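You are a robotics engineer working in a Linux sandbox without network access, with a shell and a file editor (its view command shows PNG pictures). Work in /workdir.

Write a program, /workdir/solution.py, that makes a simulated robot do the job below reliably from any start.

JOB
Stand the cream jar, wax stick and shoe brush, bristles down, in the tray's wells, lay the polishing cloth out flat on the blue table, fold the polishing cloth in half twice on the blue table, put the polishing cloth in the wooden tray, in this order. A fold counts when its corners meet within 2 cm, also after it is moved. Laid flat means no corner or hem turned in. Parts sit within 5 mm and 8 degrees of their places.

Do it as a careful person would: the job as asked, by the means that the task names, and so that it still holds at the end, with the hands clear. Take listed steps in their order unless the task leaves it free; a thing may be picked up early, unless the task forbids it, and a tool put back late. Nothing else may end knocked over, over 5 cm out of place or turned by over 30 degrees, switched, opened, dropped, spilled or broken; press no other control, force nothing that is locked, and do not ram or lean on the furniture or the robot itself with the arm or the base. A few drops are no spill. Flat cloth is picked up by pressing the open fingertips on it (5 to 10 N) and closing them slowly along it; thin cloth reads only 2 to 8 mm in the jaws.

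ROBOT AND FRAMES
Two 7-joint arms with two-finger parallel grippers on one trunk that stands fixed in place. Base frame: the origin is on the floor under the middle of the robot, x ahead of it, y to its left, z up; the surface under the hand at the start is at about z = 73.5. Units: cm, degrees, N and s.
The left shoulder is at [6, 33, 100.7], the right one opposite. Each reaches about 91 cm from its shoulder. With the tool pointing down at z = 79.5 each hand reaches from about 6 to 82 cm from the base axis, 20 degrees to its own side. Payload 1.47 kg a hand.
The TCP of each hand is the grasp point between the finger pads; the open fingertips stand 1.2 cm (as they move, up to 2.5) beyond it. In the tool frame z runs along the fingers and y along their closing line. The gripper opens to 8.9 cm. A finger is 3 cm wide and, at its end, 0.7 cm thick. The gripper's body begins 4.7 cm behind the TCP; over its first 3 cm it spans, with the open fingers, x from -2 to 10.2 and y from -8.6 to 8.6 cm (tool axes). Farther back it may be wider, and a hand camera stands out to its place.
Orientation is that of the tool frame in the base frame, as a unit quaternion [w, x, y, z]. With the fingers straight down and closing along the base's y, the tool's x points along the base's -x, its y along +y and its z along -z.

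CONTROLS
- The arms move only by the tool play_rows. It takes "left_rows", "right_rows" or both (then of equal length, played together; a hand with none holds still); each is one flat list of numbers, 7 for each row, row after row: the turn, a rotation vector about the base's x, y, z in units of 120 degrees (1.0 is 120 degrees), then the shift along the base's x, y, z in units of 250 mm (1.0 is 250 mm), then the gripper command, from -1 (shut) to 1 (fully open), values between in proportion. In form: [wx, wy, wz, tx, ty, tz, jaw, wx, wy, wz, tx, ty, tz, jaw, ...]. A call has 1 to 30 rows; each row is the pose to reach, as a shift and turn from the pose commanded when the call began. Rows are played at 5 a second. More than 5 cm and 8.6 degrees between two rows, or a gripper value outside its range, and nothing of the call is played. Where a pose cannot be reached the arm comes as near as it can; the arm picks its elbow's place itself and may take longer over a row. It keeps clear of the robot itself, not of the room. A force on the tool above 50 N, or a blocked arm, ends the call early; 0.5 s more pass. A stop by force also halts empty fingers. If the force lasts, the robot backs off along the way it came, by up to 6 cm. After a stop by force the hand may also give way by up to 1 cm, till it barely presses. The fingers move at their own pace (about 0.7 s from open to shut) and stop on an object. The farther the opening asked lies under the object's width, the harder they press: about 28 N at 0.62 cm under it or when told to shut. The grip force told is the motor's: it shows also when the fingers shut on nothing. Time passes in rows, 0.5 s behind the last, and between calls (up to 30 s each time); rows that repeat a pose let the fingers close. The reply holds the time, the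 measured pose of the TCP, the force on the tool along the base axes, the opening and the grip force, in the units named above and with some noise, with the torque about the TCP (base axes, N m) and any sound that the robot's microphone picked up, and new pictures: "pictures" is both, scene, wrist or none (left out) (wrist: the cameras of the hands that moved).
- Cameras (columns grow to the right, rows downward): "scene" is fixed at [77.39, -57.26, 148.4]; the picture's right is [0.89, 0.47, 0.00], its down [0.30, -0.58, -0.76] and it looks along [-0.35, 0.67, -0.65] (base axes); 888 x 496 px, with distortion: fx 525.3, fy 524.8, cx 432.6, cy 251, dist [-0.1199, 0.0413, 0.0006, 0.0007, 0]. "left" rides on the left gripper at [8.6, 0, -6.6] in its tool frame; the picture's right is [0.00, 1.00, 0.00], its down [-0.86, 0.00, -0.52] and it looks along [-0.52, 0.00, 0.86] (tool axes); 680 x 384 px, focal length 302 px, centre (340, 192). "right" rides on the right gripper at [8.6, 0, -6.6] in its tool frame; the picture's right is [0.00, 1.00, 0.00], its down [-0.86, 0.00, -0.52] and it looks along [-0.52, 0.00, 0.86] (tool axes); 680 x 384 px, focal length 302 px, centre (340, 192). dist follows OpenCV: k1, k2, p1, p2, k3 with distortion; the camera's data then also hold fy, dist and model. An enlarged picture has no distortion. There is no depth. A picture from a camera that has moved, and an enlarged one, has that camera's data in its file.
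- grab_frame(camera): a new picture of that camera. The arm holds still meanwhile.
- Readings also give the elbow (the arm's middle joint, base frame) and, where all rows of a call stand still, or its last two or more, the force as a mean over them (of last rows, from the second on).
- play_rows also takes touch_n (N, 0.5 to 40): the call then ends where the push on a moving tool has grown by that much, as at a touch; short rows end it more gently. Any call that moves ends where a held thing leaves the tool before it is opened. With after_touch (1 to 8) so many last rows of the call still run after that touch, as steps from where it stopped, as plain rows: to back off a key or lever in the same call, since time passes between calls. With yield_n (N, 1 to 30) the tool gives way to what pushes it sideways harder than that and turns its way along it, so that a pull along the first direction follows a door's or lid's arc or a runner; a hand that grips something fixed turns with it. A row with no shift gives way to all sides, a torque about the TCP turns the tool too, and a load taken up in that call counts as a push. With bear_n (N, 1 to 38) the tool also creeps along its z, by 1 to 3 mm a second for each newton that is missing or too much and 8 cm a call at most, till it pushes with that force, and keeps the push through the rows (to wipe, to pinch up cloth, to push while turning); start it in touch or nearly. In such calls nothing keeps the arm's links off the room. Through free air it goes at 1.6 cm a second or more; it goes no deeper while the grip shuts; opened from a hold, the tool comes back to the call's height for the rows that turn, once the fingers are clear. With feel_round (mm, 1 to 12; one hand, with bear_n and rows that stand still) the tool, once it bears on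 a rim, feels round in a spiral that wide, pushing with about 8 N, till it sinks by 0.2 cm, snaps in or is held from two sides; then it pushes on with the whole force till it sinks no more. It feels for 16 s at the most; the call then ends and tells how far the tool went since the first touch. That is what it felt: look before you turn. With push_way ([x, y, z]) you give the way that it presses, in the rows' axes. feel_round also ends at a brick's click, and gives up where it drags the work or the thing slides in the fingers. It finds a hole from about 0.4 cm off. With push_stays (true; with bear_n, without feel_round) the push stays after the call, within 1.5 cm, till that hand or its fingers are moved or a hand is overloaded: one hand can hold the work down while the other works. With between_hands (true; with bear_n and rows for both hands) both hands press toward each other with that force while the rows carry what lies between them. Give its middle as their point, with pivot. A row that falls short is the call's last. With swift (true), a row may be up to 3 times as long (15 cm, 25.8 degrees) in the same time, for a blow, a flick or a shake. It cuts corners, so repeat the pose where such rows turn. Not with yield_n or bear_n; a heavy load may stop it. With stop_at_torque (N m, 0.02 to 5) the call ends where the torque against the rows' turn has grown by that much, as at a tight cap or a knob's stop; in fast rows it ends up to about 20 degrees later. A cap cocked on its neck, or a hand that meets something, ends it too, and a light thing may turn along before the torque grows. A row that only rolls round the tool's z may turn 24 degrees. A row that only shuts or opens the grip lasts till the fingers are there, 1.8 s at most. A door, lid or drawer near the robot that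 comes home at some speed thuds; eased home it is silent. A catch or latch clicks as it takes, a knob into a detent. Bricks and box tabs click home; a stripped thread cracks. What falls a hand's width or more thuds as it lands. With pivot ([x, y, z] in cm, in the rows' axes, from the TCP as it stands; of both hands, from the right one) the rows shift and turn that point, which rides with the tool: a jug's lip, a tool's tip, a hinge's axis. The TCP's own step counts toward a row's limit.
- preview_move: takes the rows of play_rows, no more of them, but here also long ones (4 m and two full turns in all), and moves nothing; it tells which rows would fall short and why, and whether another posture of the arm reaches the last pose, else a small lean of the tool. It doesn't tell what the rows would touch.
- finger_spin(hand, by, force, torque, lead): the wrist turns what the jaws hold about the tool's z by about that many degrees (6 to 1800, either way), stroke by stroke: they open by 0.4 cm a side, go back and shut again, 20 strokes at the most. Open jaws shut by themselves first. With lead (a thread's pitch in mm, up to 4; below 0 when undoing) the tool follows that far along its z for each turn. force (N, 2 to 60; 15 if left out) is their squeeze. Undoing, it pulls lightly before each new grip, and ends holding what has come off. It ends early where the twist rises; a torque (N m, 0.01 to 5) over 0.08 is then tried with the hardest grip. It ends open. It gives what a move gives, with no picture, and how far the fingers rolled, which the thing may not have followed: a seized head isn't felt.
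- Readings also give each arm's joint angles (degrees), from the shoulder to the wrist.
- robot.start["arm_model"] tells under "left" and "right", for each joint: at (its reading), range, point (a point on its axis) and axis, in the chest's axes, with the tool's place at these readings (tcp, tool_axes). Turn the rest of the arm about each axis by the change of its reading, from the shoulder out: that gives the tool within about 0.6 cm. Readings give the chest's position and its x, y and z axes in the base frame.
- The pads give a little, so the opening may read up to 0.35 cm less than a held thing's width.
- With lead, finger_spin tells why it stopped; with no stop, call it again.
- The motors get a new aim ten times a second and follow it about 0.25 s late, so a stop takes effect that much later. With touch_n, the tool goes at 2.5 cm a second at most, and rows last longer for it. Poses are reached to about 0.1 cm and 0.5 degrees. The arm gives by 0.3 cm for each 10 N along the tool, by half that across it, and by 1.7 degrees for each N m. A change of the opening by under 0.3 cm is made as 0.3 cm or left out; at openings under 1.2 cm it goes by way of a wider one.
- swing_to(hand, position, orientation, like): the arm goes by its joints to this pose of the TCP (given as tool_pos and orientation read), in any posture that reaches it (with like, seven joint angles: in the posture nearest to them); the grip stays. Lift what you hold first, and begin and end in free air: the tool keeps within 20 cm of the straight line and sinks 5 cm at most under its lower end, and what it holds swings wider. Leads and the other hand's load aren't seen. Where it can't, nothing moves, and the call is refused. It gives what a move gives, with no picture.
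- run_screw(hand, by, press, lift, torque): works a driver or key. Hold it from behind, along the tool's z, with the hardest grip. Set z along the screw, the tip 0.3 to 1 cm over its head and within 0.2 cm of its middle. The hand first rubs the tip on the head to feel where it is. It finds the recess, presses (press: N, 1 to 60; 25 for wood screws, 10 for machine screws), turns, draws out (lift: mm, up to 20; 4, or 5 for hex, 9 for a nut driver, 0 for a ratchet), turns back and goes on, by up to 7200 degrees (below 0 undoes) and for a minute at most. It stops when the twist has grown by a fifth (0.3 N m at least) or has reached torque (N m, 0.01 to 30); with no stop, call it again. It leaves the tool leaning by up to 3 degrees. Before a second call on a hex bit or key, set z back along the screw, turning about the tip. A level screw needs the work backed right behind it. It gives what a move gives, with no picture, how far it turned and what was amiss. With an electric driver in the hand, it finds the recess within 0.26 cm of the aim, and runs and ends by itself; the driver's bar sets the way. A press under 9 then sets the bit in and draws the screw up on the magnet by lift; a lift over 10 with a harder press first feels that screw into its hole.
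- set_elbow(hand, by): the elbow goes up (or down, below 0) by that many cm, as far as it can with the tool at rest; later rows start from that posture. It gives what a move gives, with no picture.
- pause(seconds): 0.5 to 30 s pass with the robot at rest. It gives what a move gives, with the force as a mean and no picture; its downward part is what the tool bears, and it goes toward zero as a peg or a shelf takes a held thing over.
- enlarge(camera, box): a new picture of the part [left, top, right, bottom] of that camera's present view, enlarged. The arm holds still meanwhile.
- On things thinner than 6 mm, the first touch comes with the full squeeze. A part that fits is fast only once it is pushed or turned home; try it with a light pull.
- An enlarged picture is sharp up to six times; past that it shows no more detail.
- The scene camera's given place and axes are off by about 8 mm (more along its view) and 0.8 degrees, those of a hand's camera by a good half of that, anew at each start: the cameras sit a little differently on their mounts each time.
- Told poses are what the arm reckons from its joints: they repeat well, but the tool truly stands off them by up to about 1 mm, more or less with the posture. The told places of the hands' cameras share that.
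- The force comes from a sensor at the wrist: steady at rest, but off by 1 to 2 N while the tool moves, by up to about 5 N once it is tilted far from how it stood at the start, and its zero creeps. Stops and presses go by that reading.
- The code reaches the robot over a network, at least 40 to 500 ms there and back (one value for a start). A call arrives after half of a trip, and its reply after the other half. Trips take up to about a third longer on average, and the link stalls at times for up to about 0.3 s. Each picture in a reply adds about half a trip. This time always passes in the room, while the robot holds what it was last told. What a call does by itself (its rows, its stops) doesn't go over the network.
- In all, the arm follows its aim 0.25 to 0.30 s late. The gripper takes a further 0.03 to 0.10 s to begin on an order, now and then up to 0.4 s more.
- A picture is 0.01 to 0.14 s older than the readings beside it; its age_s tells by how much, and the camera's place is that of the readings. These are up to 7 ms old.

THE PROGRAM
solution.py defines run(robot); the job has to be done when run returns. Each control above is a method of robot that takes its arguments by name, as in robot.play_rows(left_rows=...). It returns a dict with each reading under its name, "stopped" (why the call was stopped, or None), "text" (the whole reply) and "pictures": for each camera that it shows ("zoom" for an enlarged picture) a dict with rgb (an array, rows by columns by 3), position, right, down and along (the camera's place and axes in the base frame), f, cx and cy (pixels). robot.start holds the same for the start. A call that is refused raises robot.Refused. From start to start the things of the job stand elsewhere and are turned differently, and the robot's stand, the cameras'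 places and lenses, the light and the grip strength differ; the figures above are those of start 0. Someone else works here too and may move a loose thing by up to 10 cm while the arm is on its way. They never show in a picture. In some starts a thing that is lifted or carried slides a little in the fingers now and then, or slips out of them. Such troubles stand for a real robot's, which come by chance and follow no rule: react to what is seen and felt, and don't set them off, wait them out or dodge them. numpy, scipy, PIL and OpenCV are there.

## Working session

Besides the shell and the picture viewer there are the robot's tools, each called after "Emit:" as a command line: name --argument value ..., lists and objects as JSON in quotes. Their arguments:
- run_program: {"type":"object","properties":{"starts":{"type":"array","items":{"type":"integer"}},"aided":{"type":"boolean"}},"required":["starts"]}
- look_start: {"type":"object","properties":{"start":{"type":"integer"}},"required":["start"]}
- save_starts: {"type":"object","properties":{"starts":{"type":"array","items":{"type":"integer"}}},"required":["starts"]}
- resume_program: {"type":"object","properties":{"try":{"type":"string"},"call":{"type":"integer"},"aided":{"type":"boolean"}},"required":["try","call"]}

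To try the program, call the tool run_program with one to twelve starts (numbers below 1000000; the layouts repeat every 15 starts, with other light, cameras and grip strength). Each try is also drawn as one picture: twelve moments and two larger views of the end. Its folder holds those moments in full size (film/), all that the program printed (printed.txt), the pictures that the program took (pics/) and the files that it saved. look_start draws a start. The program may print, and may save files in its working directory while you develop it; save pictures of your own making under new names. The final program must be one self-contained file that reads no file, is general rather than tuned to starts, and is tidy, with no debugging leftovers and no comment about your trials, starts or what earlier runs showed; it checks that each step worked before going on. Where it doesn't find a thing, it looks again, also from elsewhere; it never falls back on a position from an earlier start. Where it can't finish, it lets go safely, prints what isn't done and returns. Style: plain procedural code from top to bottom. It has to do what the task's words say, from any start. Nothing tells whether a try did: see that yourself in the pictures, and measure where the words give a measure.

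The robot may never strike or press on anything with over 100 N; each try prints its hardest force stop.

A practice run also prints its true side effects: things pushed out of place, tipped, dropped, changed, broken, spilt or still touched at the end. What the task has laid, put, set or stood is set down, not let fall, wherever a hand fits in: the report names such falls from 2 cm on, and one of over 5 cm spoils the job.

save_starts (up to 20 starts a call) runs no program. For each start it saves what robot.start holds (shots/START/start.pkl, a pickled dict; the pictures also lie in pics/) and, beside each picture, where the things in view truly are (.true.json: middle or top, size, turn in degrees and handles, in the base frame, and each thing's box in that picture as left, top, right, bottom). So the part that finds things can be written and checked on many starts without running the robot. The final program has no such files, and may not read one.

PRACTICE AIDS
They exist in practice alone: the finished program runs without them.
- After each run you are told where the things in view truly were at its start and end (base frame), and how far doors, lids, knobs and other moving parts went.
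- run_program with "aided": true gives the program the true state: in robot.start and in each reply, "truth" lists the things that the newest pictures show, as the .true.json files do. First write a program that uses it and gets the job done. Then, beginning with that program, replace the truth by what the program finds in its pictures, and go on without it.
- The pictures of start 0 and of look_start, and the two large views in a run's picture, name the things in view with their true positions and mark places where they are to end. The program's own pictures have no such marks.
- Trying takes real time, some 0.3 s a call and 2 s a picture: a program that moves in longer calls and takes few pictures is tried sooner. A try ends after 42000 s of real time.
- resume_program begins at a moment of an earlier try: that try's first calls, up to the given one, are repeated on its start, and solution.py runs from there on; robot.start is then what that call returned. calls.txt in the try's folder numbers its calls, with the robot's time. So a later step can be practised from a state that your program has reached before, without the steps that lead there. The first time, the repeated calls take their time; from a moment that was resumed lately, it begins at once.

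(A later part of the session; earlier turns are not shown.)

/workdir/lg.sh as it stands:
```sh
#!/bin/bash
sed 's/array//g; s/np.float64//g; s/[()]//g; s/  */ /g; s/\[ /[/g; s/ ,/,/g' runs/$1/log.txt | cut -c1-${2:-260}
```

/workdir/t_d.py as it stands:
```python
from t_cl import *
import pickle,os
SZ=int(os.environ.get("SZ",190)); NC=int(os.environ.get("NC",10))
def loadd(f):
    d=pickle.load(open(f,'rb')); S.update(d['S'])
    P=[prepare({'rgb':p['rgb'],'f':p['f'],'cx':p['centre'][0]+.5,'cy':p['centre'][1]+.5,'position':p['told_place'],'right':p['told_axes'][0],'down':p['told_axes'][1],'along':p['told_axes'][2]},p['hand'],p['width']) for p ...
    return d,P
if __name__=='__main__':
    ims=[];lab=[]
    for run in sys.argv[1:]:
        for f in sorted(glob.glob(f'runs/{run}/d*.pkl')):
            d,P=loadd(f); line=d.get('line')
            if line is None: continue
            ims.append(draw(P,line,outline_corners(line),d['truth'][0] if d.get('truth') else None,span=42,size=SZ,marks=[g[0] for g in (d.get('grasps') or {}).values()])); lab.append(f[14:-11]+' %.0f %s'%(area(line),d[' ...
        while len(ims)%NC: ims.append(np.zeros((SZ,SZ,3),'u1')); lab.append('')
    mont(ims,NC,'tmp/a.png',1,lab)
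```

Emit:
run_program --starts '[0,3,5,8,4,13,2,7]' --aided true

```text
start 0: the program ran to its end; ended at 636 s after 313 calls; force stops 0; side effects: none; picture: runs/020_start0/film.png
truly, at the start (base frame, cm): shoe brush middle [71.0, 24.0, 75.2], turned -90.0 degrees; cream jar middle [75.2, 15.1, 75.5], turned -47.0 degrees; wax stick middle [76.1, 22.1, 76.4], turned -179.0 degrees; polishing cloth middle [77.2, -7.7, 75.4], its own corners [[71.5, 2.2, 73.6], [76.1, -6.4, 73.6], [88.1, -13.0, 70.6], [70.2, -8.4, 73.8]], 25% lying open; blue table top [59.0, 0.5, 73.5], turned 0.0 degrees; wooden tray top [48.5, 20.0, 74.1], turned -90.0 degrees; guide plate middle [29.0, 59.5, 75.3], turned -90.0 degrees; top plate middle [37.2, 59.5, 75.8], turned -90.0 degrees; rib rest middle [29.0, 59.5, 74.1], turned -90.0 degrees; die base middle [46.5, 59.5, 78.6], turned -90.0 degrees; medium punch middle [33.2, 44.0, 76.5], turned -90.0 degrees; medium punch middle [37.6, 44.0, 76.5], turned -90.0 degrees; large punch middle [42.0, 44.0, 76.5], turned -90.0 degrees; small punch middle [35.4, 40.0, 76.5], turned -90.0 degrees; medium punch middle [46.4, 44.0, 76.5], turned -90.0 degrees; small punch middle [39.8, 40.0, 76.5], turned -90.0 degrees
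truly, at the end (base frame, cm): polishing cloth middle [60.2, -12.5, 73.8], its own corners [[65.8, 2.4, 73.6], [48.1, 0.7, 74.3], [46.9, -27.5, 74.1], [64.5, -25.4, 73.7]], 79% lying open; wooden tray top [48.5, 19.9, 74.1], turned -90.0 degrees; moulded upper middle [61.2, -42.1, 78.1], turned 0.0 degrees; toe rest middle [60.3, -42.0, 75.3], turned 0.0 degrees; wooden tray middle [52.0, 19.9, 74.8], turned -90.0 degrees
truly, parts that move: eighth strap end turns from 0 (shut) to 125 (open) degrees: 125 at the start, 125 to 125 on the way, 125 at the end; seventh strap end turns from 0 (shut) to 125 (open) degrees: 125 at the start, 125 to 125 on the way, 125 at the end; sixth strap end turns from 0 (shut) to 125 (open) degrees: 125 at the start, 125 to 125 on the way, 125 at the end; ninth strap end turns from 0 (shut) to 125 (open) degrees: 125 at the start, 125 to 125 on the way, 125 at the end; first strap end turns from 0 (shut) to 125 (open) degrees: 125 at the start, 125 to 125 on the way, 125 at the end; second strap end turns from 0 (shut) to 125 (open) degrees: 125 at the start, 125 to 125 on the way, 125 at the end; third strap end turns from 0 (shut) to 125 (open) degrees: 125 at the start, 125 to 125 on the way, 125 at the end; fourth strap end turns from 0 (shut) to 125 (open) degrees: 125 at the start, 125 to 125 on the way, 125 at the end

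start 3: the program ran to its end; ended at 695 s after 335 calls; force stops 0; side effects: none; picture: runs/020_start3/film.png
truly, at the start (base frame, cm): shoe brush middle [75.7, -3.3, 75.2], turned -40.0 degrees; cream jar middle [71.9, -20.2, 75.5], turned 167.0 degrees; wax stick middle [52.4, -11.0, 76.4], turned 103.0 degrees; polishing cloth middle [67.2, -18.1, 75.4], its own corners [[65.7, -7.0, 73.6], [68.6, -16.3, 73.6], [76.6, -29.5, 74.0], [58.5, -17.2, 73.7]], 29% lying open; blue table top [59.0, -9.5, 73.5], turned 0.0 degrees; wooden tray top [48.5, 10.0, 74.1], turned -90.0 degrees; wooden tray middle [52.0, 10.0, 74.8], turned -90.0 degrees; small punch middle [39.8, 30.0, 76.5], turned -90.0 degrees; small punch middle [35.4, 30.0, 76.5], turned -90.0 degrees; small punch middle [44.2, 30.0, 76.5], turned -90.0 degrees; medium punch middle [48.6, 30.0, 76.5], turned -90.0 degrees; medium punch middle [37.6, 34.0, 76.5], turned -90.0 degrees; medium punch middle [33.2, 34.0, 76.5], turned -90.0 degrees; large punch middle [42.0, 34.0, 76.5], turned -90.0 degrees; medium punch middle [46.4, 34.0, 76.5], turned -90.0 degrees; punch rack middle [42.0, 32.0, 74.6], turned -90.0 degrees
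truly, at the end (base frame, cm): shoe brush middle [62.0, 14.6, 75.9], turned -90.0 degrees; polishing cloth middle [60.6, -22.3, 73.8], its own corners [[46.8, -37.1, 73.6], [47.7, -8.5, 74.9], [65.8, -7.5, 73.6], [64.5, -35.1, 73.7]], 79% lying open; wooden tray top [48.5, 10.0, 74.1], turned -90.0 degrees; first strap end middle [62.2, -48.3, 82.2], turned to 125.0 degrees (shut 0.0, open 125.0); ninth strap end middle [58.6, -48.8, 82.3], turned to 125.0 degrees (shut 0.0, open 125.0); moulded upper middle [61.2, -52.1, 78.1], turned 0.0 degrees; toe rest middle [60.3, -52.0, 75.3], turned 0.0 degrees; wooden tray middle [52.0, 10.0, 74.8], turned -90.0 degrees
truly, parts that move: first strap end turns from 0 (shut) to 125 (open) degrees: 125 at the start, 125 to 125 on the way, 125 at the end; ninth strap end turns from 0 (shut) to 125 (open) degrees: 125 at the start, 125 to 125 on the way, 125 at the end; second strap end turns from 0 (shut) to 125 (open) degrees: 125 at the start, 125 to 125 on the way, 125 at the end; eighth strap end turns from 0 (shut) to 125 (open) degrees: 125 at the start, 125 to 125 on the way, 125 at the end; third strap end turns from 0 (shut) to 125 (open) degrees: 125 at the start, 125 to 125 on the way, 125 at the end; seventh strap end turns from 0 (shut) to 125 (open) degrees: 125 at the start, 125 to 125 on the way, 125 at the end; sixth strap end turns from 0 (shut) to 125 (open) degrees: 125 at the start, 125 to 125 on the way, 125 at the end; fifth strap end turns from 0 (shut) to 125 (open) degrees: 125 at the start, 125 to 125 on the way, 125 at the end

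start 5: the program ran to its end; ended at 482 s after 233 calls; force stops 0; side effects: none; picture: runs/020_start5/film.png
truly, at the start (base frame, cm): shoe brush middle [73.2, 22.4, 75.2], turned 158.0 degrees; cream jar middle [67.4, 2.7, 75.5], turned -8.0 degrees; wax stick middle [73.4, 12.5, 76.4], turned -149.0 degrees; polishing cloth middle [78.1, -8.3, 75.5], its own corners [[72.6, 1.1, 73.6], [76.4, -8.7, 73.6], [87.0, -17.2, 69.8], [72.0, -7.4, 73.6]], 24% lying open; blue table top [59.0, 0.5, 73.5], turned 0.0 degrees; wooden tray top [48.5, 20.0, 74.1], turned -90.0 degrees; ninth strap end middle [58.6, -38.8, 82.3], turned to 125.0 degrees (shut 0.0, open 125.0); small punch middle [39.8, 40.0, 76.5], turned -90.0 degrees; small punch middle [44.2, 40.0, 76.5], turned -90.0 degrees; small punch middle [35.4, 40.0, 76.5], turned -90.0 degrees; first strap end middle [62.2, -38.3, 82.2], turned to 125.0 degrees (shut 0.0, open 125.0); medium punch middle [48.6, 40.0, 76.5], turned -90.0 degrees; wooden tray middle [52.0, 20.0, 74.8], turned -90.0 degrees; medium punch middle [37.6, 44.0, 76.5], turned -90.0 degrees; large punch middle [42.0, 44.0, 76.5], turned -90.0 degrees; medium punch middle [46.4, 44.0, 76.5], turned -90.0 degrees
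truly, at the end (base frame, cm): shoe brush middle [61.8, 24.6, 75.8], turned 90.0 degrees; cream jar middle [61.8, 16.9, 76.1], turned -98.0 degrees; wax stick middle [61.8, 12.2, 77.0], turned 121.0 degrees; polishing cloth middle [53.4, -10.7, 73.8], its own corners [[68.0, -17.4, 73.6], [39.1, -17.8, 73.6], [38.7, -17.5, 73.7], [67.4, -18.1, 74.0]], 51% lying open; blue table top [59.0, 0.5, 73.5], turned 0.0 degrees; wooden tray top [48.5, 20.0, 74.1], turned -90.0 degrees; ninth strap end middle [58.6, -38.8, 82.3], turned to 125.0 degrees (shut 0.0, open 125.0); first strap end middle [62.2, -38.3, 82.2], turned to 125.0 degrees (shut 0.0, open 125.0); second strap end middle [64.5, -38.3, 82.2], turned to 125.0 degrees (shut 0.0, open 125.0); eighth strap end middle [58.6, -45.2, 82.3], turned to 125.0 degrees (shut 0.0, open 125.0); third strap end middle [67.0, -38.7, 82.2], turned to 125.0 degrees (shut 0.0, open 125.0); seventh strap end middle [62.9, -45.6, 82.2], turned to 125.0 degrees (shut 0.0, open 125.0); moulded upper middle [61.2, -42.1, 78.1], turned 0.0 degrees; fourth strap end middle [68.9, -41.2, 82.2], turned to 125.0 degrees (shut 0.0, open 125.0); sixth strap end middle [65.4, -45.2, 82.2], turned to 125.0 degrees (shut 0.0, open 125.0); fifth strap end middle [67.5, -43.8, 82.2], turned to 125.0 degrees (shut 0.0, open 125.0)
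truly, parts that move: ninth strap end turns from 0 (shut) to 125 (open) degrees: 125 at the start, 125 to 125 on the way, 125 at the end; first strap end turns from 0 (shut) to 125 (open) degrees: 125 at the start, 125 to 125 on the way, 125 at the end; eighth strap end turns from 0 (shut) to 125 (open) degrees: 125 at the start, 125 to 125 on the way, 125 at the end; third strap end turns from 0 (shut) to 125 (open) degrees: 125 at the start, 125 to 125 on the way, 125 at the end; fourth strap end turns from 0 (shut) to 125 (open) degrees: 125 at the start, 125 to 125 on the way, 125 at the end; fifth strap end turns from 0 (shut) to 125 (open) degrees: 125 at the start, 125 to 125 on the way, 125 at the end; seventh strap end turns from 0 (shut) to 125 (open) degrees: 125 at the start, 125 to 125 on the way, 125 at the end; sixth strap end turns from 0 (shut) to 125 (open) degrees: 125 at the start, 125 to 125 on the way, 125 at the end

start 8: the program ran to its end; ended at 717 s after 339 calls; force stops 0; side effects: none; picture: runs/020_start8/film.png
truly, at the start (base frame, cm): shoe brush middle [74.1, 33.0, 75.2], turned 0.0 degrees; cream jar middle [76.7, 25.4, 75.5], turned 70.0 degrees; wax stick middle [67.9, -3.2, 76.4], turned -76.0 degrees; polishing cloth middle [75.5, -14.8, 75.8], its own corners [[79.1, -4.2, 73.8], [73.7, -15.1, 73.6], [82.7, -23.8, 74.2], [74.1, -9.1, 75.7]], 17% lying open; blue table top [59.0, 0.5, 73.5], turned 0.0 degrees; wooden tray top [48.5, 20.0, 74.1], turned -90.0 degrees; top plate middle [37.2, 59.5, 75.8], turned -90.0 degrees; guide plate middle [29.0, 59.5, 75.3], turned -90.0 degrees; rib rest middle [29.0, 59.5, 74.1], turned -90.0 degrees; die base middle [46.5, 59.5, 78.6], turned -90.0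 degrees; medium punch middle [33.2, 44.0, 76.5], turned -90.0 degrees; medium punch middle [37.6, 44.0, 76.5], turned -90.0 degrees; large punch middle [42.0, 44.0, 76.5], turned -90.0 degrees; small punch middle [35.4, 40.0, 76.5], turned -90.0 degrees; medium punch middle [46.4, 44.0, 76.5], turned -90.0 degrees; small punch middle [39.8, 40.0, 76.5], turned -90.0 degrees
truly, at the end (base frame, cm): shoe brush middle [61.3, 26.0, 75.8], turned 92.0 degrees; polishing cloth middle [59.4, -10.7, 73.9], its own corners [[46.4, 1.9, 73.6], [64.0, 0.3, 73.9], [62.6, -14.0, 74.4], [46.5, -13.0, 73.6]], 58% lying open; blue table top [59.0, 0.5, 73.5], turned 0.0 degrees; second strap end middle [64.5, -38.3, 82.2], turned to 125.0 degrees (shut 0.0, open 125.0); first strap end middle [62.2, -38.3, 82.2], turned to 125.0 degrees (shut 0.0, open 125.0); ninth strap end middle [58.6, -38.8, 82.3], turned to 125.0 degrees (shut 0.0, open 125.0); moulded upper middle [61.2, -42.1, 78.1], turned 0.0 degrees; toe rest middle [60.3, -42.0, 75.3], turned 0.0 degrees; wooden tray middle [51.6, 20.8, 74.8], turned -88.0 degrees
truly, parts that move: ninth strap end turns from 0 (shut) to 125 (open) degrees: 125 at the start, 125 to 125 on the way, 125 at the end; first strap end turns from 0 (shut) to 125 (open) degrees: 125 at the start, 125 to 125 on the way, 125 at the end; second strap end turns from 0 (shut) to 125 (open) degrees: 125 at the start, 125 to 125 on the way, 125 at the end; eighth strap end turns from 0 (shut) to 125 (open) degrees: 125 at the start, 125 to 125 on the way, 125 at the end; third strap end turns from 0 (shut) to 125 (open) degrees: 125 at the start, 125 to 125 on the way, 125 at the end; fourth strap end turns from 0 (shut) to 125 (open) degrees: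 125 at the start, 125 to 125 on the way, 125 at the end; fifth strap end turns from 0 (shut) to 125 (open) degrees: 125 at the start, 125 to 125 on the way, 125 at the end; seventh strap end turns from 0 (shut) to 125 (open) degrees: 125 at the start, 125 to 125 on the way, 125 at the end

start 4: the program ran to its end; ended at 347 s after 170 calls; force stops 0; side effects: none; picture: runs/020_start4/film.png
truly, at the start (base frame, cm): shoe brush middle [74.9, 19.0, 75.2], turned 50.0 degrees; cream jar middle [66.7, 6.1, 75.5], turned 164.0 degrees; wax stick middle [69.4, 30.2, 76.4], turned -64.0 degrees; polishing cloth middle [76.6, -6.1, 75.2], its own corners [[73.5, 3.8, 73.6], [76.9, -4.7, 73.6], [86.9, -15.0, 73.4], [70.6, -2.5, 73.8]], 20% lying open; blue table top [59.0, 5.5, 73.5], turned 0.0 degrees; wooden tray top [48.5, 25.0, 74.1], turned -90.0 degrees; small punch middle [44.2, 45.0, 76.5], turned -90.0 degrees; medium punch middle [48.6, 45.0, 76.5], turned -90.0 degrees; small punch middle [39.8, 45.0, 76.5], turned -90.0 degrees; medium punch middle [46.4, 49.0, 76.5], turned -90.0 degrees; small punch middle [50.8, 49.0, 76.5], turned -90.0 degrees; ninth strap end middle [58.6, -33.8, 82.3], turned to 125.0 degrees (shut 0.0, open 125.0); large punch middle [42.0, 49.0, 76.5], turned -90.0 degrees; wooden tray middle [52.0, 25.0, 74.8], turned -90.0 degrees; medium punch middle [37.6, 49.0, 76.5], turned -90.0 degrees; punch rack middle [42.0, 47.0, 74.6], turned -90.0 degrees
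truly, at the end (base frame, cm): shoe brush middle [61.8, 29.7, 75.8], turned 90.0 degrees; cream jar middle [61.8, 22.0, 76.1], turned 75.0 degrees; wax stick middle [61.8, 17.1, 77.0], turned -153.0 degrees; polishing cloth middle [54.3, -5.8, 73.9], its own corners [[61.8, -12.6, 73.7], [61.6, -12.3, 73.6], [61.0, -12.7, 73.6], [61.4, -12.4, 74.0]], 26% lying open; blue table top [59.0, 5.5, 73.5], turned 0.0 degrees; wooden tray top [48.5, 25.0, 74.1], turned -90.0 degrees; ninth strap end middle [58.6, -33.8, 82.3], turned to 125.0 degrees (shut 0.0, open 125.0); first strap end middle [62.2, -33.3, 82.2], turned to 125.0 degrees (shut 0.0, open 125.0); second strap end middle [64.5, -33.3, 82.2], turned to 125.0 degrees (shut 0.0, open 125.0); eighth strap end middle [58.6, -40.2, 82.3], turned to 125.0 degrees (shut 0.0, open 125.0); third strap end middle [67.0, -33.7, 82.2], turned to 125.0 degrees (shut 0.0, open 125.0); seventh strap end middle [62.9, -40.6, 82.2], turned to 125.0 degrees (shut 0.0, open 125.0); moulded upper middle [61.2, -37.1, 78.1], turned 0.0 degrees; wooden tray middle [52.0, 25.0, 74.8], turned -90.0 degrees; fourth strap end middle [68.9, -36.2, 82.2], turned to 125.0 degrees (shut 0.0, open 125.0); sixth strap end middle [65.4, -40.2, 82.2], turned to 125.0 degrees (shut 0.0, open 125.0)
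truly, parts that move: ninth strap end turns from 0 (shut) to 125 (open) degrees: 125 at the start, 125 to 125 on the way, 125 at the end; first strap end turns from 0 (shut) to 125 (open) degrees: 125 at the start, 125 to 125 on the way, 125 at the end; eighth strap end turns from 0 (shut) to 125 (open) degrees: 125 at the start, 125 to 125 on the way, 125 at the end; second strap end turns from 0 (shut) to 125 (open) degrees: 125 at the start, 125 to 125 on the way, 125 at the end; third strap end turns from 0 (shut) to 125 (open) degrees: 125 at the start, 125 to 125 on the way, 125 at the end; seventh strap end turns from 0 (shut) to 125 (open) degrees: 125 at the start, 125 to 125 on the way, 125 at the end; sixth strap end turns from 0 (shut) to 125 (open) degrees: 125 at the start, 125 to 125 on the way, 125 at the end; fourth strap end turns from 0 (shut) to 125 (open) degrees: 125 at the start, 125 to 125 on the way, 125 at the end

start 13: the program ran to its end; ended at 759 s after 287 calls; force stops 0; side effects: none; picture: runs/020_start13/film.png
truly, at the start (base frame, cm): shoe brush middle [72.0, 30.5, 75.2], turned 135.0 degrees; cream jar middle [77.2, 21.7, 75.5], turned 130.0 degrees; wax stick middle [68.0, 3.1, 76.4], turned -13.0 degrees; polishing cloth middle [71.0, -16.1, 75.5], its own corners [[68.2, -5.7, 73.6], [71.0, -16.7, 73.6], [81.0, -24.3, 75.4], [65.9, -11.2, 76.1]], 19% lying open; blue table top [59.0, 0.5, 73.5], turned 0.0 degrees; wooden tray top [48.5, 20.0, 74.1], turned -90.0 degrees; ninth strap end middle [58.6, -38.8, 82.3], turned to 125.0 degrees (shut 0.0, open 125.0); first strap end middle [62.2, -38.3, 82.2], turned to 125.0 degrees (shut 0.0, open 125.0); second strap end middle [64.5, -38.3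, 82.2], turned to 125.0 degrees (shut 0.0, open 125.0); third strap end middle [67.0, -38.7, 82.2], turned to 125.0 degrees (shut 0.0, open 125.0); fourth strap end middle [68.9, -41.2, 82.2], turned to 125.0 degrees (shut 0.0, open 125.0); eighth strap end middle [58.6, -45.2, 82.3], turned to 125.0 degrees (shut 0.0, open 125.0); fifth strap end middle [67.5, -43.8, 82.2], turned to 125.0 degrees (shut 0.0, open 125.0); seventh strap end middle [62.9, -45.6, 82.2], turned to 125.0 degrees (shut 0.0, open 125.0); sixth strap end middle [65.4, -45.2, 82.2], turned to 125.0 degrees (shut 0.0, open 125.0); moulded upper middle [61.2, -42.1, 78.1], turned 0.0 degrees
truly, at the end (base frame, cm): shoe brush middle [61.7, 24.9, 75.8], turned -90.0 degrees; cream jar middle [61.8, 16.9, 76.1], turned 114.0 degrees; wax stick middle [61.8, 12.1, 77.0], turned -103.0 degrees; polishing cloth middle [52.9, -10.5, 74.0], its own corners [[39.6, -17.4, 73.6], [39.1, -16.9, 73.6], [66.8, -16.1, 73.6], [66.0, -16.7, 74.2]], 45% lying open; blue table top [59.0, 0.5, 73.5], turned 0.0 degrees; wooden tray top [48.5, 20.0, 74.1], turned -90.0 degrees; ninth strap end middle [58.6, -38.8, 82.3], turned to 125.0 degrees (shut 0.0, open 125.0); first strap end middle [62.2, -38.3, 82.2], turned to 125.0 degrees (shut 0.0, open 125.0); second strap end middle [64.5, -38.3, 82.2], turned to 125.0 degrees (shut 0.0, open 125.0); eighth strap end middle [58.6, -45.2, 82.3], turned to 125.0 degrees (shut 0.0, open 125.0); third strap end middle [67.0, -38.7, 82.2], turned to 125.0 degrees (shut 0.0, open 125.0); seventh strap end middle [62.9, -45.6, 82.2], turned to 125.0 degrees (shut 0.0, open 125.0); moulded upper middle [61.2, -42.1, 78.1], turned 0.0 degrees; fourth strap end middle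 [68.9, -41.2, 82.2], turned to 125.0 degrees (shut 0.0, open 125.0); wooden tray middle [52.0, 20.0, 74.8], turned -90.0 degrees; sixth strap end middle [65.4, -45.2, 82.2], turned to 125.0 degrees (shut 0.0, open 125.0)
truly, parts that move: ninth strap end turns from 0 (shut) to 125 (open) degrees: 125 at the start, 125 to 125 on the way, 125 at the end; first strap end turns from 0 (shut) to 125 (open) degrees: 125 at the start, 125 to 125 on the way, 125 at the end; second strap end turns from 0 (shut) to 125 (open) degrees: 125 at the start, 125 to 125 on the way, 125 at the end; third strap end turns from 0 (shut) to 125 (open) degrees: 125 at the start, 125 to 125 on the way, 125 at the end; fourth strap end turns from 0 (shut) to 125 (open) degrees: 125 at the start, 125 to 125 on the way, 125 at the end; eighth strap end turns from 0 (shut) to 125 (open) degrees: 125 at the start, 125 to 125 on the way, 125 at the end; fifth strap end turns from 0 (shut) to 125 (open) degrees: 125 at the start, 125 to 125 on the way, 125 at the end; seventh strap end turns from 0 (shut) to 125 (open) degrees: 125 at the start, 125 to 125 on the way, 125 at the end

start 2: the program ran to its end; ended at 712 s after 348 calls; force stops 0; side effects: none; picture: runs/020_start2/film.png
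truly, at the start (base frame, cm): shoe brush middle [65.9, 1.7, 75.2], turned 147.0 degrees; cream jar middle [70.6, 29.3, 75.5], turned 35.0 degrees; wax stick middle [69.6, 22.3, 76.4], turned -26.0 degrees; polishing cloth middle [81.1, -12.8, 75.2], its own corners [[78.6, -1.9, 73.6], [81.9, -11.7, 73.6], [87.3, -21.4, 68.1], [73.6, -14.4, 73.6]], 19% lying open; blue table top [59.0, 0.5, 73.5], turned 0.0 degrees; wooden tray top [48.5, 20.0, 74.1], turned -90.0 degrees; top plate middle [37.2, 59.5, 75.8], turned -90.0 degrees; guide plate middle [29.0, 59.5, 75.3], turned -90.0 degrees; rib rest middle [29.0, 59.5, 74.1], turned -90.0 degrees; medium punch middle [33.2, 44.0, 76.5], turned -90.0 degrees; die base middle [46.5, 59.5, 78.6], turned -90.0 degrees; medium punch middle [37.6, 44.0, 76.5], turned -90.0 degrees; large punch middle [42.0, 44.0, 76.5], turned -90.0 degrees; small punch middle [35.4, 40.0, 76.5], turned -90.0 degrees; medium punch middle [46.4, 44.0, 76.5], turned -90.0 degrees; small punch middle [39.8, 40.0, 76.5], turned -90.0 degrees
truly, at the end (base frame, cm): shoe brush middle [61.8, 24.6, 75.8], turned 90.0 degrees; cream jar middle [61.8, 16.9, 76.1], turned -55.0 degrees; polishing cloth middle [61.4, -12.3, 74.2], its own corners [[63.5, -22.9, 73.7], [66.0, 0.9, 74.1], [47.9, 1.2, 73.8], [54.8, -20.0, 73.7]], 61% lying open; blue table top [59.0, 0.5, 73.5], turned 0.0 degrees; wooden tray top [48.5, 20.0, 74.1], turned -90.0 degrees; first strap end middle [62.2, -38.3, 82.2], turned to 125.0 degrees (shut 0.0, open 125.0); ninth strap end middle [58.6, -38.8, 82.3], turned to 125.0 degrees (shut 0.0, open 125.0); moulded upper middle [61.2, -42.1, 78.1], turned 0.0 degrees; toe rest middle [60.3, -42.0, 75.3], turned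 0.0 degrees; wooden tray middle [52.0, 20.0, 74.8], turned -90.0 degrees
truly, parts that move: ninth strap end turns from 0 (shut) to 125 (open) degrees: 125 at the start, 125 to 125 on the way, 125 at the end; first strap end turns from 0 (shut) to 125 (open) degrees: 125 at the start, 125 to 125 on the way, 125 at the end; eighth strap end turns from 0 (shut) to 125 (open) degrees: 125 at the start, 125 to 125 on the way, 125 at the end; fifth strap end turns from 0 (shut) to 125 (open) degrees: 125 at the start, 125 to 125 on the way, 125 at the end; seventh strap end turns from 0 (shut) to 125 (open) degrees: 125 at the start, 125 to 125 on the way, 125 at the end; sixth strap end turns from 0 (shut) to 125 (open) degrees: 125 at the start, 125 to 125 on the way, 125 at the end; second strap end turns from 0 (shut) to 125 (open) degrees: 125 at the start, 125 to 125 on the way, 125 at the end; third strap end turns from 0 (shut) to 125 (open) degrees: 125 at the start, 125 to 125 on the way, 125 at the end

start 7: the program ran to its end; ended at 656 s after 323 calls; force stops 0; side effects: none; picture: runs/020_start7/film.png
truly, at the start (base frame, cm): shoe brush middle [73.6, 15.7, 75.2], turned 111.0 degrees; cream jar middle [70.8, 6.2, 75.5], turned 71.0 degrees; wax stick middle [68.9, 25.0, 76.4], turned 7.0 degrees; polishing cloth middle [68.4, -8.8, 75.2], its own corners [[69.4, 3.1, 74.0], [70.0, -6.5, 73.6], [77.3, -18.2, 74.8], [60.7, -5.8, 73.6]], 27% lying open; blue table top [59.0, 0.5, 73.5], turned 0.0 degrees; wooden tray top [48.5, 20.0, 74.1], turned -90.0 degrees; ninth strap end middle [58.6, -38.8, 82.3], turned to 125.0 degrees (shut 0.0, open 125.0); first strap end middle [62.2, -38.3, 82.2], turned to 125.0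 degrees (shut 0.0, open 125.0); eighth strap end middle [58.6, -45.2, 82.3], turned to 125.0 degrees (shut 0.0, open 125.0); small punch middle [39.8, 40.0, 76.5], turned -90.0 degrees; small punch middle [44.2, 40.0, 76.5], turned -90.0 degrees; small punch middle [35.4, 40.0, 76.5], turned -90.0 degrees; medium punch middle [48.6, 40.0, 76.5], turned -90.0 degrees; moulded upper middle [61.2, -42.1, 78.1], turned 0.0 degrees; wooden tray middle [52.0, 20.0, 74.8], turned -90.0 degrees; seventh strap end middle [62.9, -45.6, 82.2], turned to 125.0 degrees (shut 0.0, open 125.0)
truly, at the end (base frame, cm): shoe brush middle [61.8, 24.6, 75.8], turned 90.0 degrees; cream jar middle [61.8, 16.9, 76.1], turned -18.0 degrees; wax stick middle [61.9, 12.3, 77.0], turned -83.0 degrees; polishing cloth middle [59.5, -11.0, 73.9], its own corners [[46.5, -21.0, 73.9], [64.6, -23.9, 73.6], [64.2, 3.0, 73.8], [46.2, 2.6, 73.7]], 71% lying open; blue table top [59.0, 0.5, 73.5], turned 0.0 degrees; wooden tray top [48.5, 20.0, 74.1], turned -90.0 degrees; moulded upper middle [61.2, -42.1, 78.1], turned 0.0 degrees; toe rest middle [60.3, -42.0, 75.3], turned 0.0 degrees; wooden tray middle [52.0, 20.0, 74.8], turned -90.0 degrees; filled outsole middle [78.0, -46.0, 74.2], turned -90.0 degrees; leaflet middle [93.9, -57.0, 86.8], turned -90.0 degrees; medium punch middle [48.6, 40.0, 76.5], turned -90.0 degrees; small punch middle [44.2, 40.0, 76.5], turned -90.0 degrees
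truly, parts that move: ninth strap end turns from 0 (shut) to 125 (open) degrees: 125 at the start, 125 to 125 on the way, 125 at the end; first strap end turns from 0 (shut) to 125 (open) degrees: 125 at the start, 125 to 125 on the way, 125 at the end; eighth strap end turns from 0 (shut) to 125 (open) degrees: 125 at the start, 125 to 125 on the way, 125 at the end; seventh strap end turns from 0 (shut) to 125 (open) degrees: 125 at the start, 125 to 125 on the way, 125 at the end; fifth strap end turns from 0 (shut) to 125 (open) degrees: 125 at the start, 125 to 125 on the way, 125 at the end; sixth strap end turns from 0 (shut) to 125 (open) degrees: 125 at the start, 125 to 125 on the way, 125 at the end; second strap end turns from 0 (shut) to 125 (open) degrees: 125 at the start, 125 to 125 on the way, 125 at the end; third strap end turns from 0 (shut) to 125 (open) degrees: 125 at the start, 125 to 125 on the way, 125 at the end
```

```bash
cd /workdir && SZ=160 NC=12 python3 t_d.py 020_start0 020_start3 020_start5 020_start8 020_start4 020_start13 020_start2 020_start7; for r in 4 5 13; do echo == $r; ./lg.sh 020_start$r 200 | tail -n 22; done
```

```text
== 4
[276/812 #133] !! left hand out of reach, approached as far as the arm can: row 1 row 1: the arm would meet the other arm; short by 1.8 cm and 0.0 degrees
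[276/814 #133] snap fold hung [[67.3, -17.1, 77.2], [39.1, -16.3, 77.2], [38.2, -17.2, 77.2], [66.9, -18.6, 77.3]], 0.1, 91.9 [40.71, -16.94, 92.92], 0.27 [65.25, -18.79, 92.96], 0.27
[278/821 #134] !! left hand out of reach, approached as far as the arm can: row 1 row 1: the arm would meet the other arm; short by 0.4 cm and 0.0 degrees
[279/826 #135] !! left hand out of reach, approached as far as the arm can: row 1 row 1: the arm would meet the other arm; short by 0.4 cm and 0.0 degrees
[284/860 #136] snap fold held [[67.8, -12.9, 73.6], [38.5, -12.8, 73.6], [38.1, -13.0, 74.3], [67.4, -12.9, 73.8]], 0.5, 76.1 [40.66, 1.26, 76.9 ], 0.27 [64.89, 1.11, 76.84], 0.24
[287/871 #138] !! right hand out of reach, approached as far as the arm can: row 5 row 5: the arm is stretched; short by 1.0 cm and 0.0 degrees
[288/872 #139] !! right hand out of reach, approached as far as the arm can: row 1 row 1: the arm is stretched; short by 0.6 cm and 0.0 degrees
[289/872 #140] !! right hand out of reach, approached as far as the arm can: row 1 row 1: the arm is stretched; short by 1.1 cm and 0.0 degrees
[290/873 #141] !! right hand out of reach, approached as far as the arm can: row 1 row 1: the arm is stretched; short by 0.6 cm and 0.0 degrees
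[293/876 #142] unwind left [-107.3, 16.6, 147.9, 129.0, -40.1, 46.7, 63.6] [33.2, -9.6, -16.2, 123.9, -18.4, 36.8, 28.4]
[297/880 #144] LOOK [[67.8, -13.0, 73.6], [38.5, -12.8, 73.6], [38.1, -13.0, 74.2], [67.4, -12.9, 73.8]], 0.52, 74.7
[297/880 #144] fold1 436.58 box [15.09 30.12] DIST [29.3, 0.7, 29.3, 0.5, 29.7, 28.9]
[301/884 #146] bare 0.0
[308/905 #149] touched [0.07, -0.03, 0.3 ], 0.5 [0.08, 0.01, 0.34], 1.4
[318/992 #150] closed 0.41, 23.9, 5.3 0.65, 5.3, 5.9
[319/1004 #151] lifted 'left', 0.41 'right', 0.65
[324/1043 #153] snap fold hung [[67.4, -12.0, 76.6], [67.3, -12.3, 76.8], [66.6, -12.7, 77.1], [68.6, -12.6, 77.2]], 0.07, 91.8 [66.89, -0.24, 92.88], 0.41 [66.92, -11.35, 92.92], 0.65
[330/1087 #154] snap fold held [[61.8, -12.6, 73.7], [61.6, -12.3, 73.6], [61.0, -12.7, 73.6], [61.4, -12.4, 74.0]], 0.25, 75.8 [46.67, -0.25, 76.7 ], 0.35 [46.64, -11.31, 76.73], 0.59
[338/1101 #157] unwind left [163.8, 22.3, -130.9, 131.1, -0.6, 37.6, 35.2] [33.2, -9.6, -16.2, 123.9, -18.4, 36.8, 28.4]
[341/1103 #157] unwind right [172.7, 30.0, -152.5, 142.6, 5.0, 35.0, 17.2] [43.0, -10.1, -25.4, 123.7, -21.5, 37.3, 30.7]
[347/1107 #159] LOOK [[61.8, -12.6, 73.7], [61.6, -12.3, 73.6], [61.0, -12.7, 73.6], [61.4, -12.4, 74.0]], 0.26, 74.9
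[347/1107 #159] fold2 224.34 box [14.97 15.6 ] DIST [0.4, 0.7, 0.6, 0.5, 0.8, 0.5]
== 5
[389/1408 #183] !! left hand out of reach, approached as far as the arm can: row 1 row 1: the arm would meet the other arm; short by 1.2 cm and 0.0 degrees
[389/1410 #183] snap fold hung [[67.9, -22.6, 77.3], [38.8, -22.4, 77.0], [38.0, -22.7, 77.4], [67.0, -25.9, 77.1]], 0.1, 91.8 [40.61, -22.73, 92.87], 0.24 [65.49, -23.92, 92.84], 0.24
[390/1415 #184] !! left hand out of reach, approached as far as the arm can: row 1 row 1: the arm would meet the other arm; short by 0.9 cm and 0.0 degrees
[395/1451 #185] snap fold held [[68.3, -17.1, 73.6], [38.8, -18.2, 73.6], [38.1, -18.2, 73.7], [67.6, -18.2, 74.0]], 0.5, 75.9 [40.54, -3.92, 76.94], 0.24 [65.43, -3.82, 76.96], 0.24
[398/1461 #187] !! right hand out of reach, approached as far as the arm can: row 3 row 3: the arm is stretched; short by 0.9 cm and 0.0 degrees
[399/1462 #188] !! right hand out of reach, approached as far as the arm can: row 1 row 1: the arm is stretched; short by 0.6 cm and 0.0 degrees
[400/1463 #189] !! right hand out of reach, approached as far as the arm can: row 1 row 1: the arm is stretched; short by 1.3 cm and 0.0 degrees
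[401/1464 #190] !! right hand out of reach, approached as far as the arm can: row 1 row 1: the arm is stretched; short by 1.0 cm and 0.0 degrees
[404/1467 #193] LOOK [[68.3, -17.1, 73.6], [38.8, -18.1, 73.6], [38.1, -18.1, 73.7], [67.6, -18.2, 74.0]], 0.51, 75.0
[404/1468 #193] fold1 434.31 box [14.9 30.47] DIST [29.5, 0.7, 29.5, 1.4, 30.2, 28.8]
[409/1471 #195] bare 0.0
[416/1492 #198] touched [-0.04, 0.06, 0.37], -0.1 [-0., -0.06, 0.35], 1.3
[426/1575 #199] closed 0.43, 5.7, 4.4 0.43, 4.0, 6.8
[428/1586 #200] lifted 'left', 0.43 'right', 0.24
[442/1687 #205] touched [-0.01, -0.39, 4.46], 0.7
[447/1722 #206] closed 0.0, 23.5, 4.4
[448/1733 #207] lifted 'right', 0.0
[459/1807 #212] touched [-0.06, -0.51, 4.02], 0.9
[464/1841 #213] closed 0.0, 22.8, 4.3
[465/1850 #214] lifted 'right', 0.0
[482/1923 #223] LOOK [[68.0, -17.4, 73.6], [39.1, -17.8, 73.6], [38.7, -17.5, 73.7], [67.4, -18.1, 74.0]], 0.51, 75.3
[482/1923 #223] fold2 431.77 box [15.06 29.97] DIST [28.9, 0.5, 28.7, 1.0, 29.3, 28.3]
== 13
[598/2148 #226] snap fold hung [[38.3, -23.0, 77.3], [38.9, -21.7, 78.0], [67.8, -22.1, 77.4], [67.2, -24.4, 77.0]], 0.1, 91.9 [40.49, -23.93, 92.92], 0.24 [65.55, -24., 92.89], 0.24
[604/2186 #227] snap fold held [[38.1, -18.0, 73.7], [38.4, -17.7, 73.6], [68.0, -17.7, 73.6], [67.6, -18.2, 74.2]], 0.49, 76.0 [40.44, -3.95, 76.95], 0.24 [65.61, -3.89, 76.9 ], 0.24
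[608/2201 #229] !! right hand out of reach, approached as far as the arm can: row 2 row 2: the arm is stretched; short by 0.5 cm and 0.0 degrees
[609/2202 #230] !! right hand out of reach, approached as far as the arm can: row 1 row 1: the arm is stretched; short by 1.2 cm and 0.0 degrees
[610/2203 #231] !! right hand out of reach, approached as far as the arm can: row 1 row 1: the arm is stretched; short by 0.8 cm and 0.0 degrees
[612/2204 #232] !! right hand out of reach, approached as far as the arm can: row 1 row 1: the arm is stretched; short by 0.8 cm and 0.0 degrees
[615/2206 #233] unwind left [-24.1, -17.6, 62.0, 124.3, -5.9, 39.6, 43.8] [34.4, -9.4, -17.3, 123.7, -18.8, 37.0, 28.9]
[617/2208 #233] unwind right [-4.6, -31.8, 17.9, 145.6, 4.7, 34.6, 10.0] [-120.9, 12.0, 139.7, 123.3, -27.4, 38.7, 34.7]
[622/2213 #235] LOOK [[38.1, -18.0, 73.7], [38.4, -17.7, 73.6], [68.0, -17.7, 73.6], [67.6, -18.3, 74.2]], 0.52, 74.9
[622/2213 #235] fold1 433.87 box [14.99 30.31] DIST [0.4, 29.6, 0.9, 29.5, 29.9, 29.2]
[628/2217 #237] bare 0.0
[637/2243 #240] touched [0., 0.01, 0.3 ], 0.8 [-0., -0.02, 0.34], 2.0
[647/2314 #241] closed 0.48, 3.6, 5.2 0.43, 2.6, 7.1
[648/2326 #242] lifted 'left', 0.24 'right', 0.24
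[670/2425 #249] touched [0.1, 0.32, 1.01], 0.8 [0.04, -0.4, 1.2 ], 0.1
[712/2663 #250] closed 0.43, 6.4, 2.0 0.24, 24.6, 1.1
[714/2676 #251] lifted 'left', 0.4 'right', 0.24
[730/2736 #258] touched [0.2, 0.64, 2.62], 0.2 [-0.03, -0.93, 2.97], 0.5
[740/2776 #259] closed 0.24, 25.1, 0.6 0.0, 20.2, 0.9
[741/2786 #260] lifted 'left', 0.24 'right', 0.0
[758/2852 #267] LOOK [[39.6, -17.4, 73.6], [39.1, -16.9, 73.6], [66.8, -16.1, 73.6], [66.0, -16.7, 74.2]], 0.45, 76.0
[758/2852 #267] fold2 387.46 box [15.6 27.59] DIST [0.7, 27.7, 1.2, 26.4, 27.2, 26.9]
```

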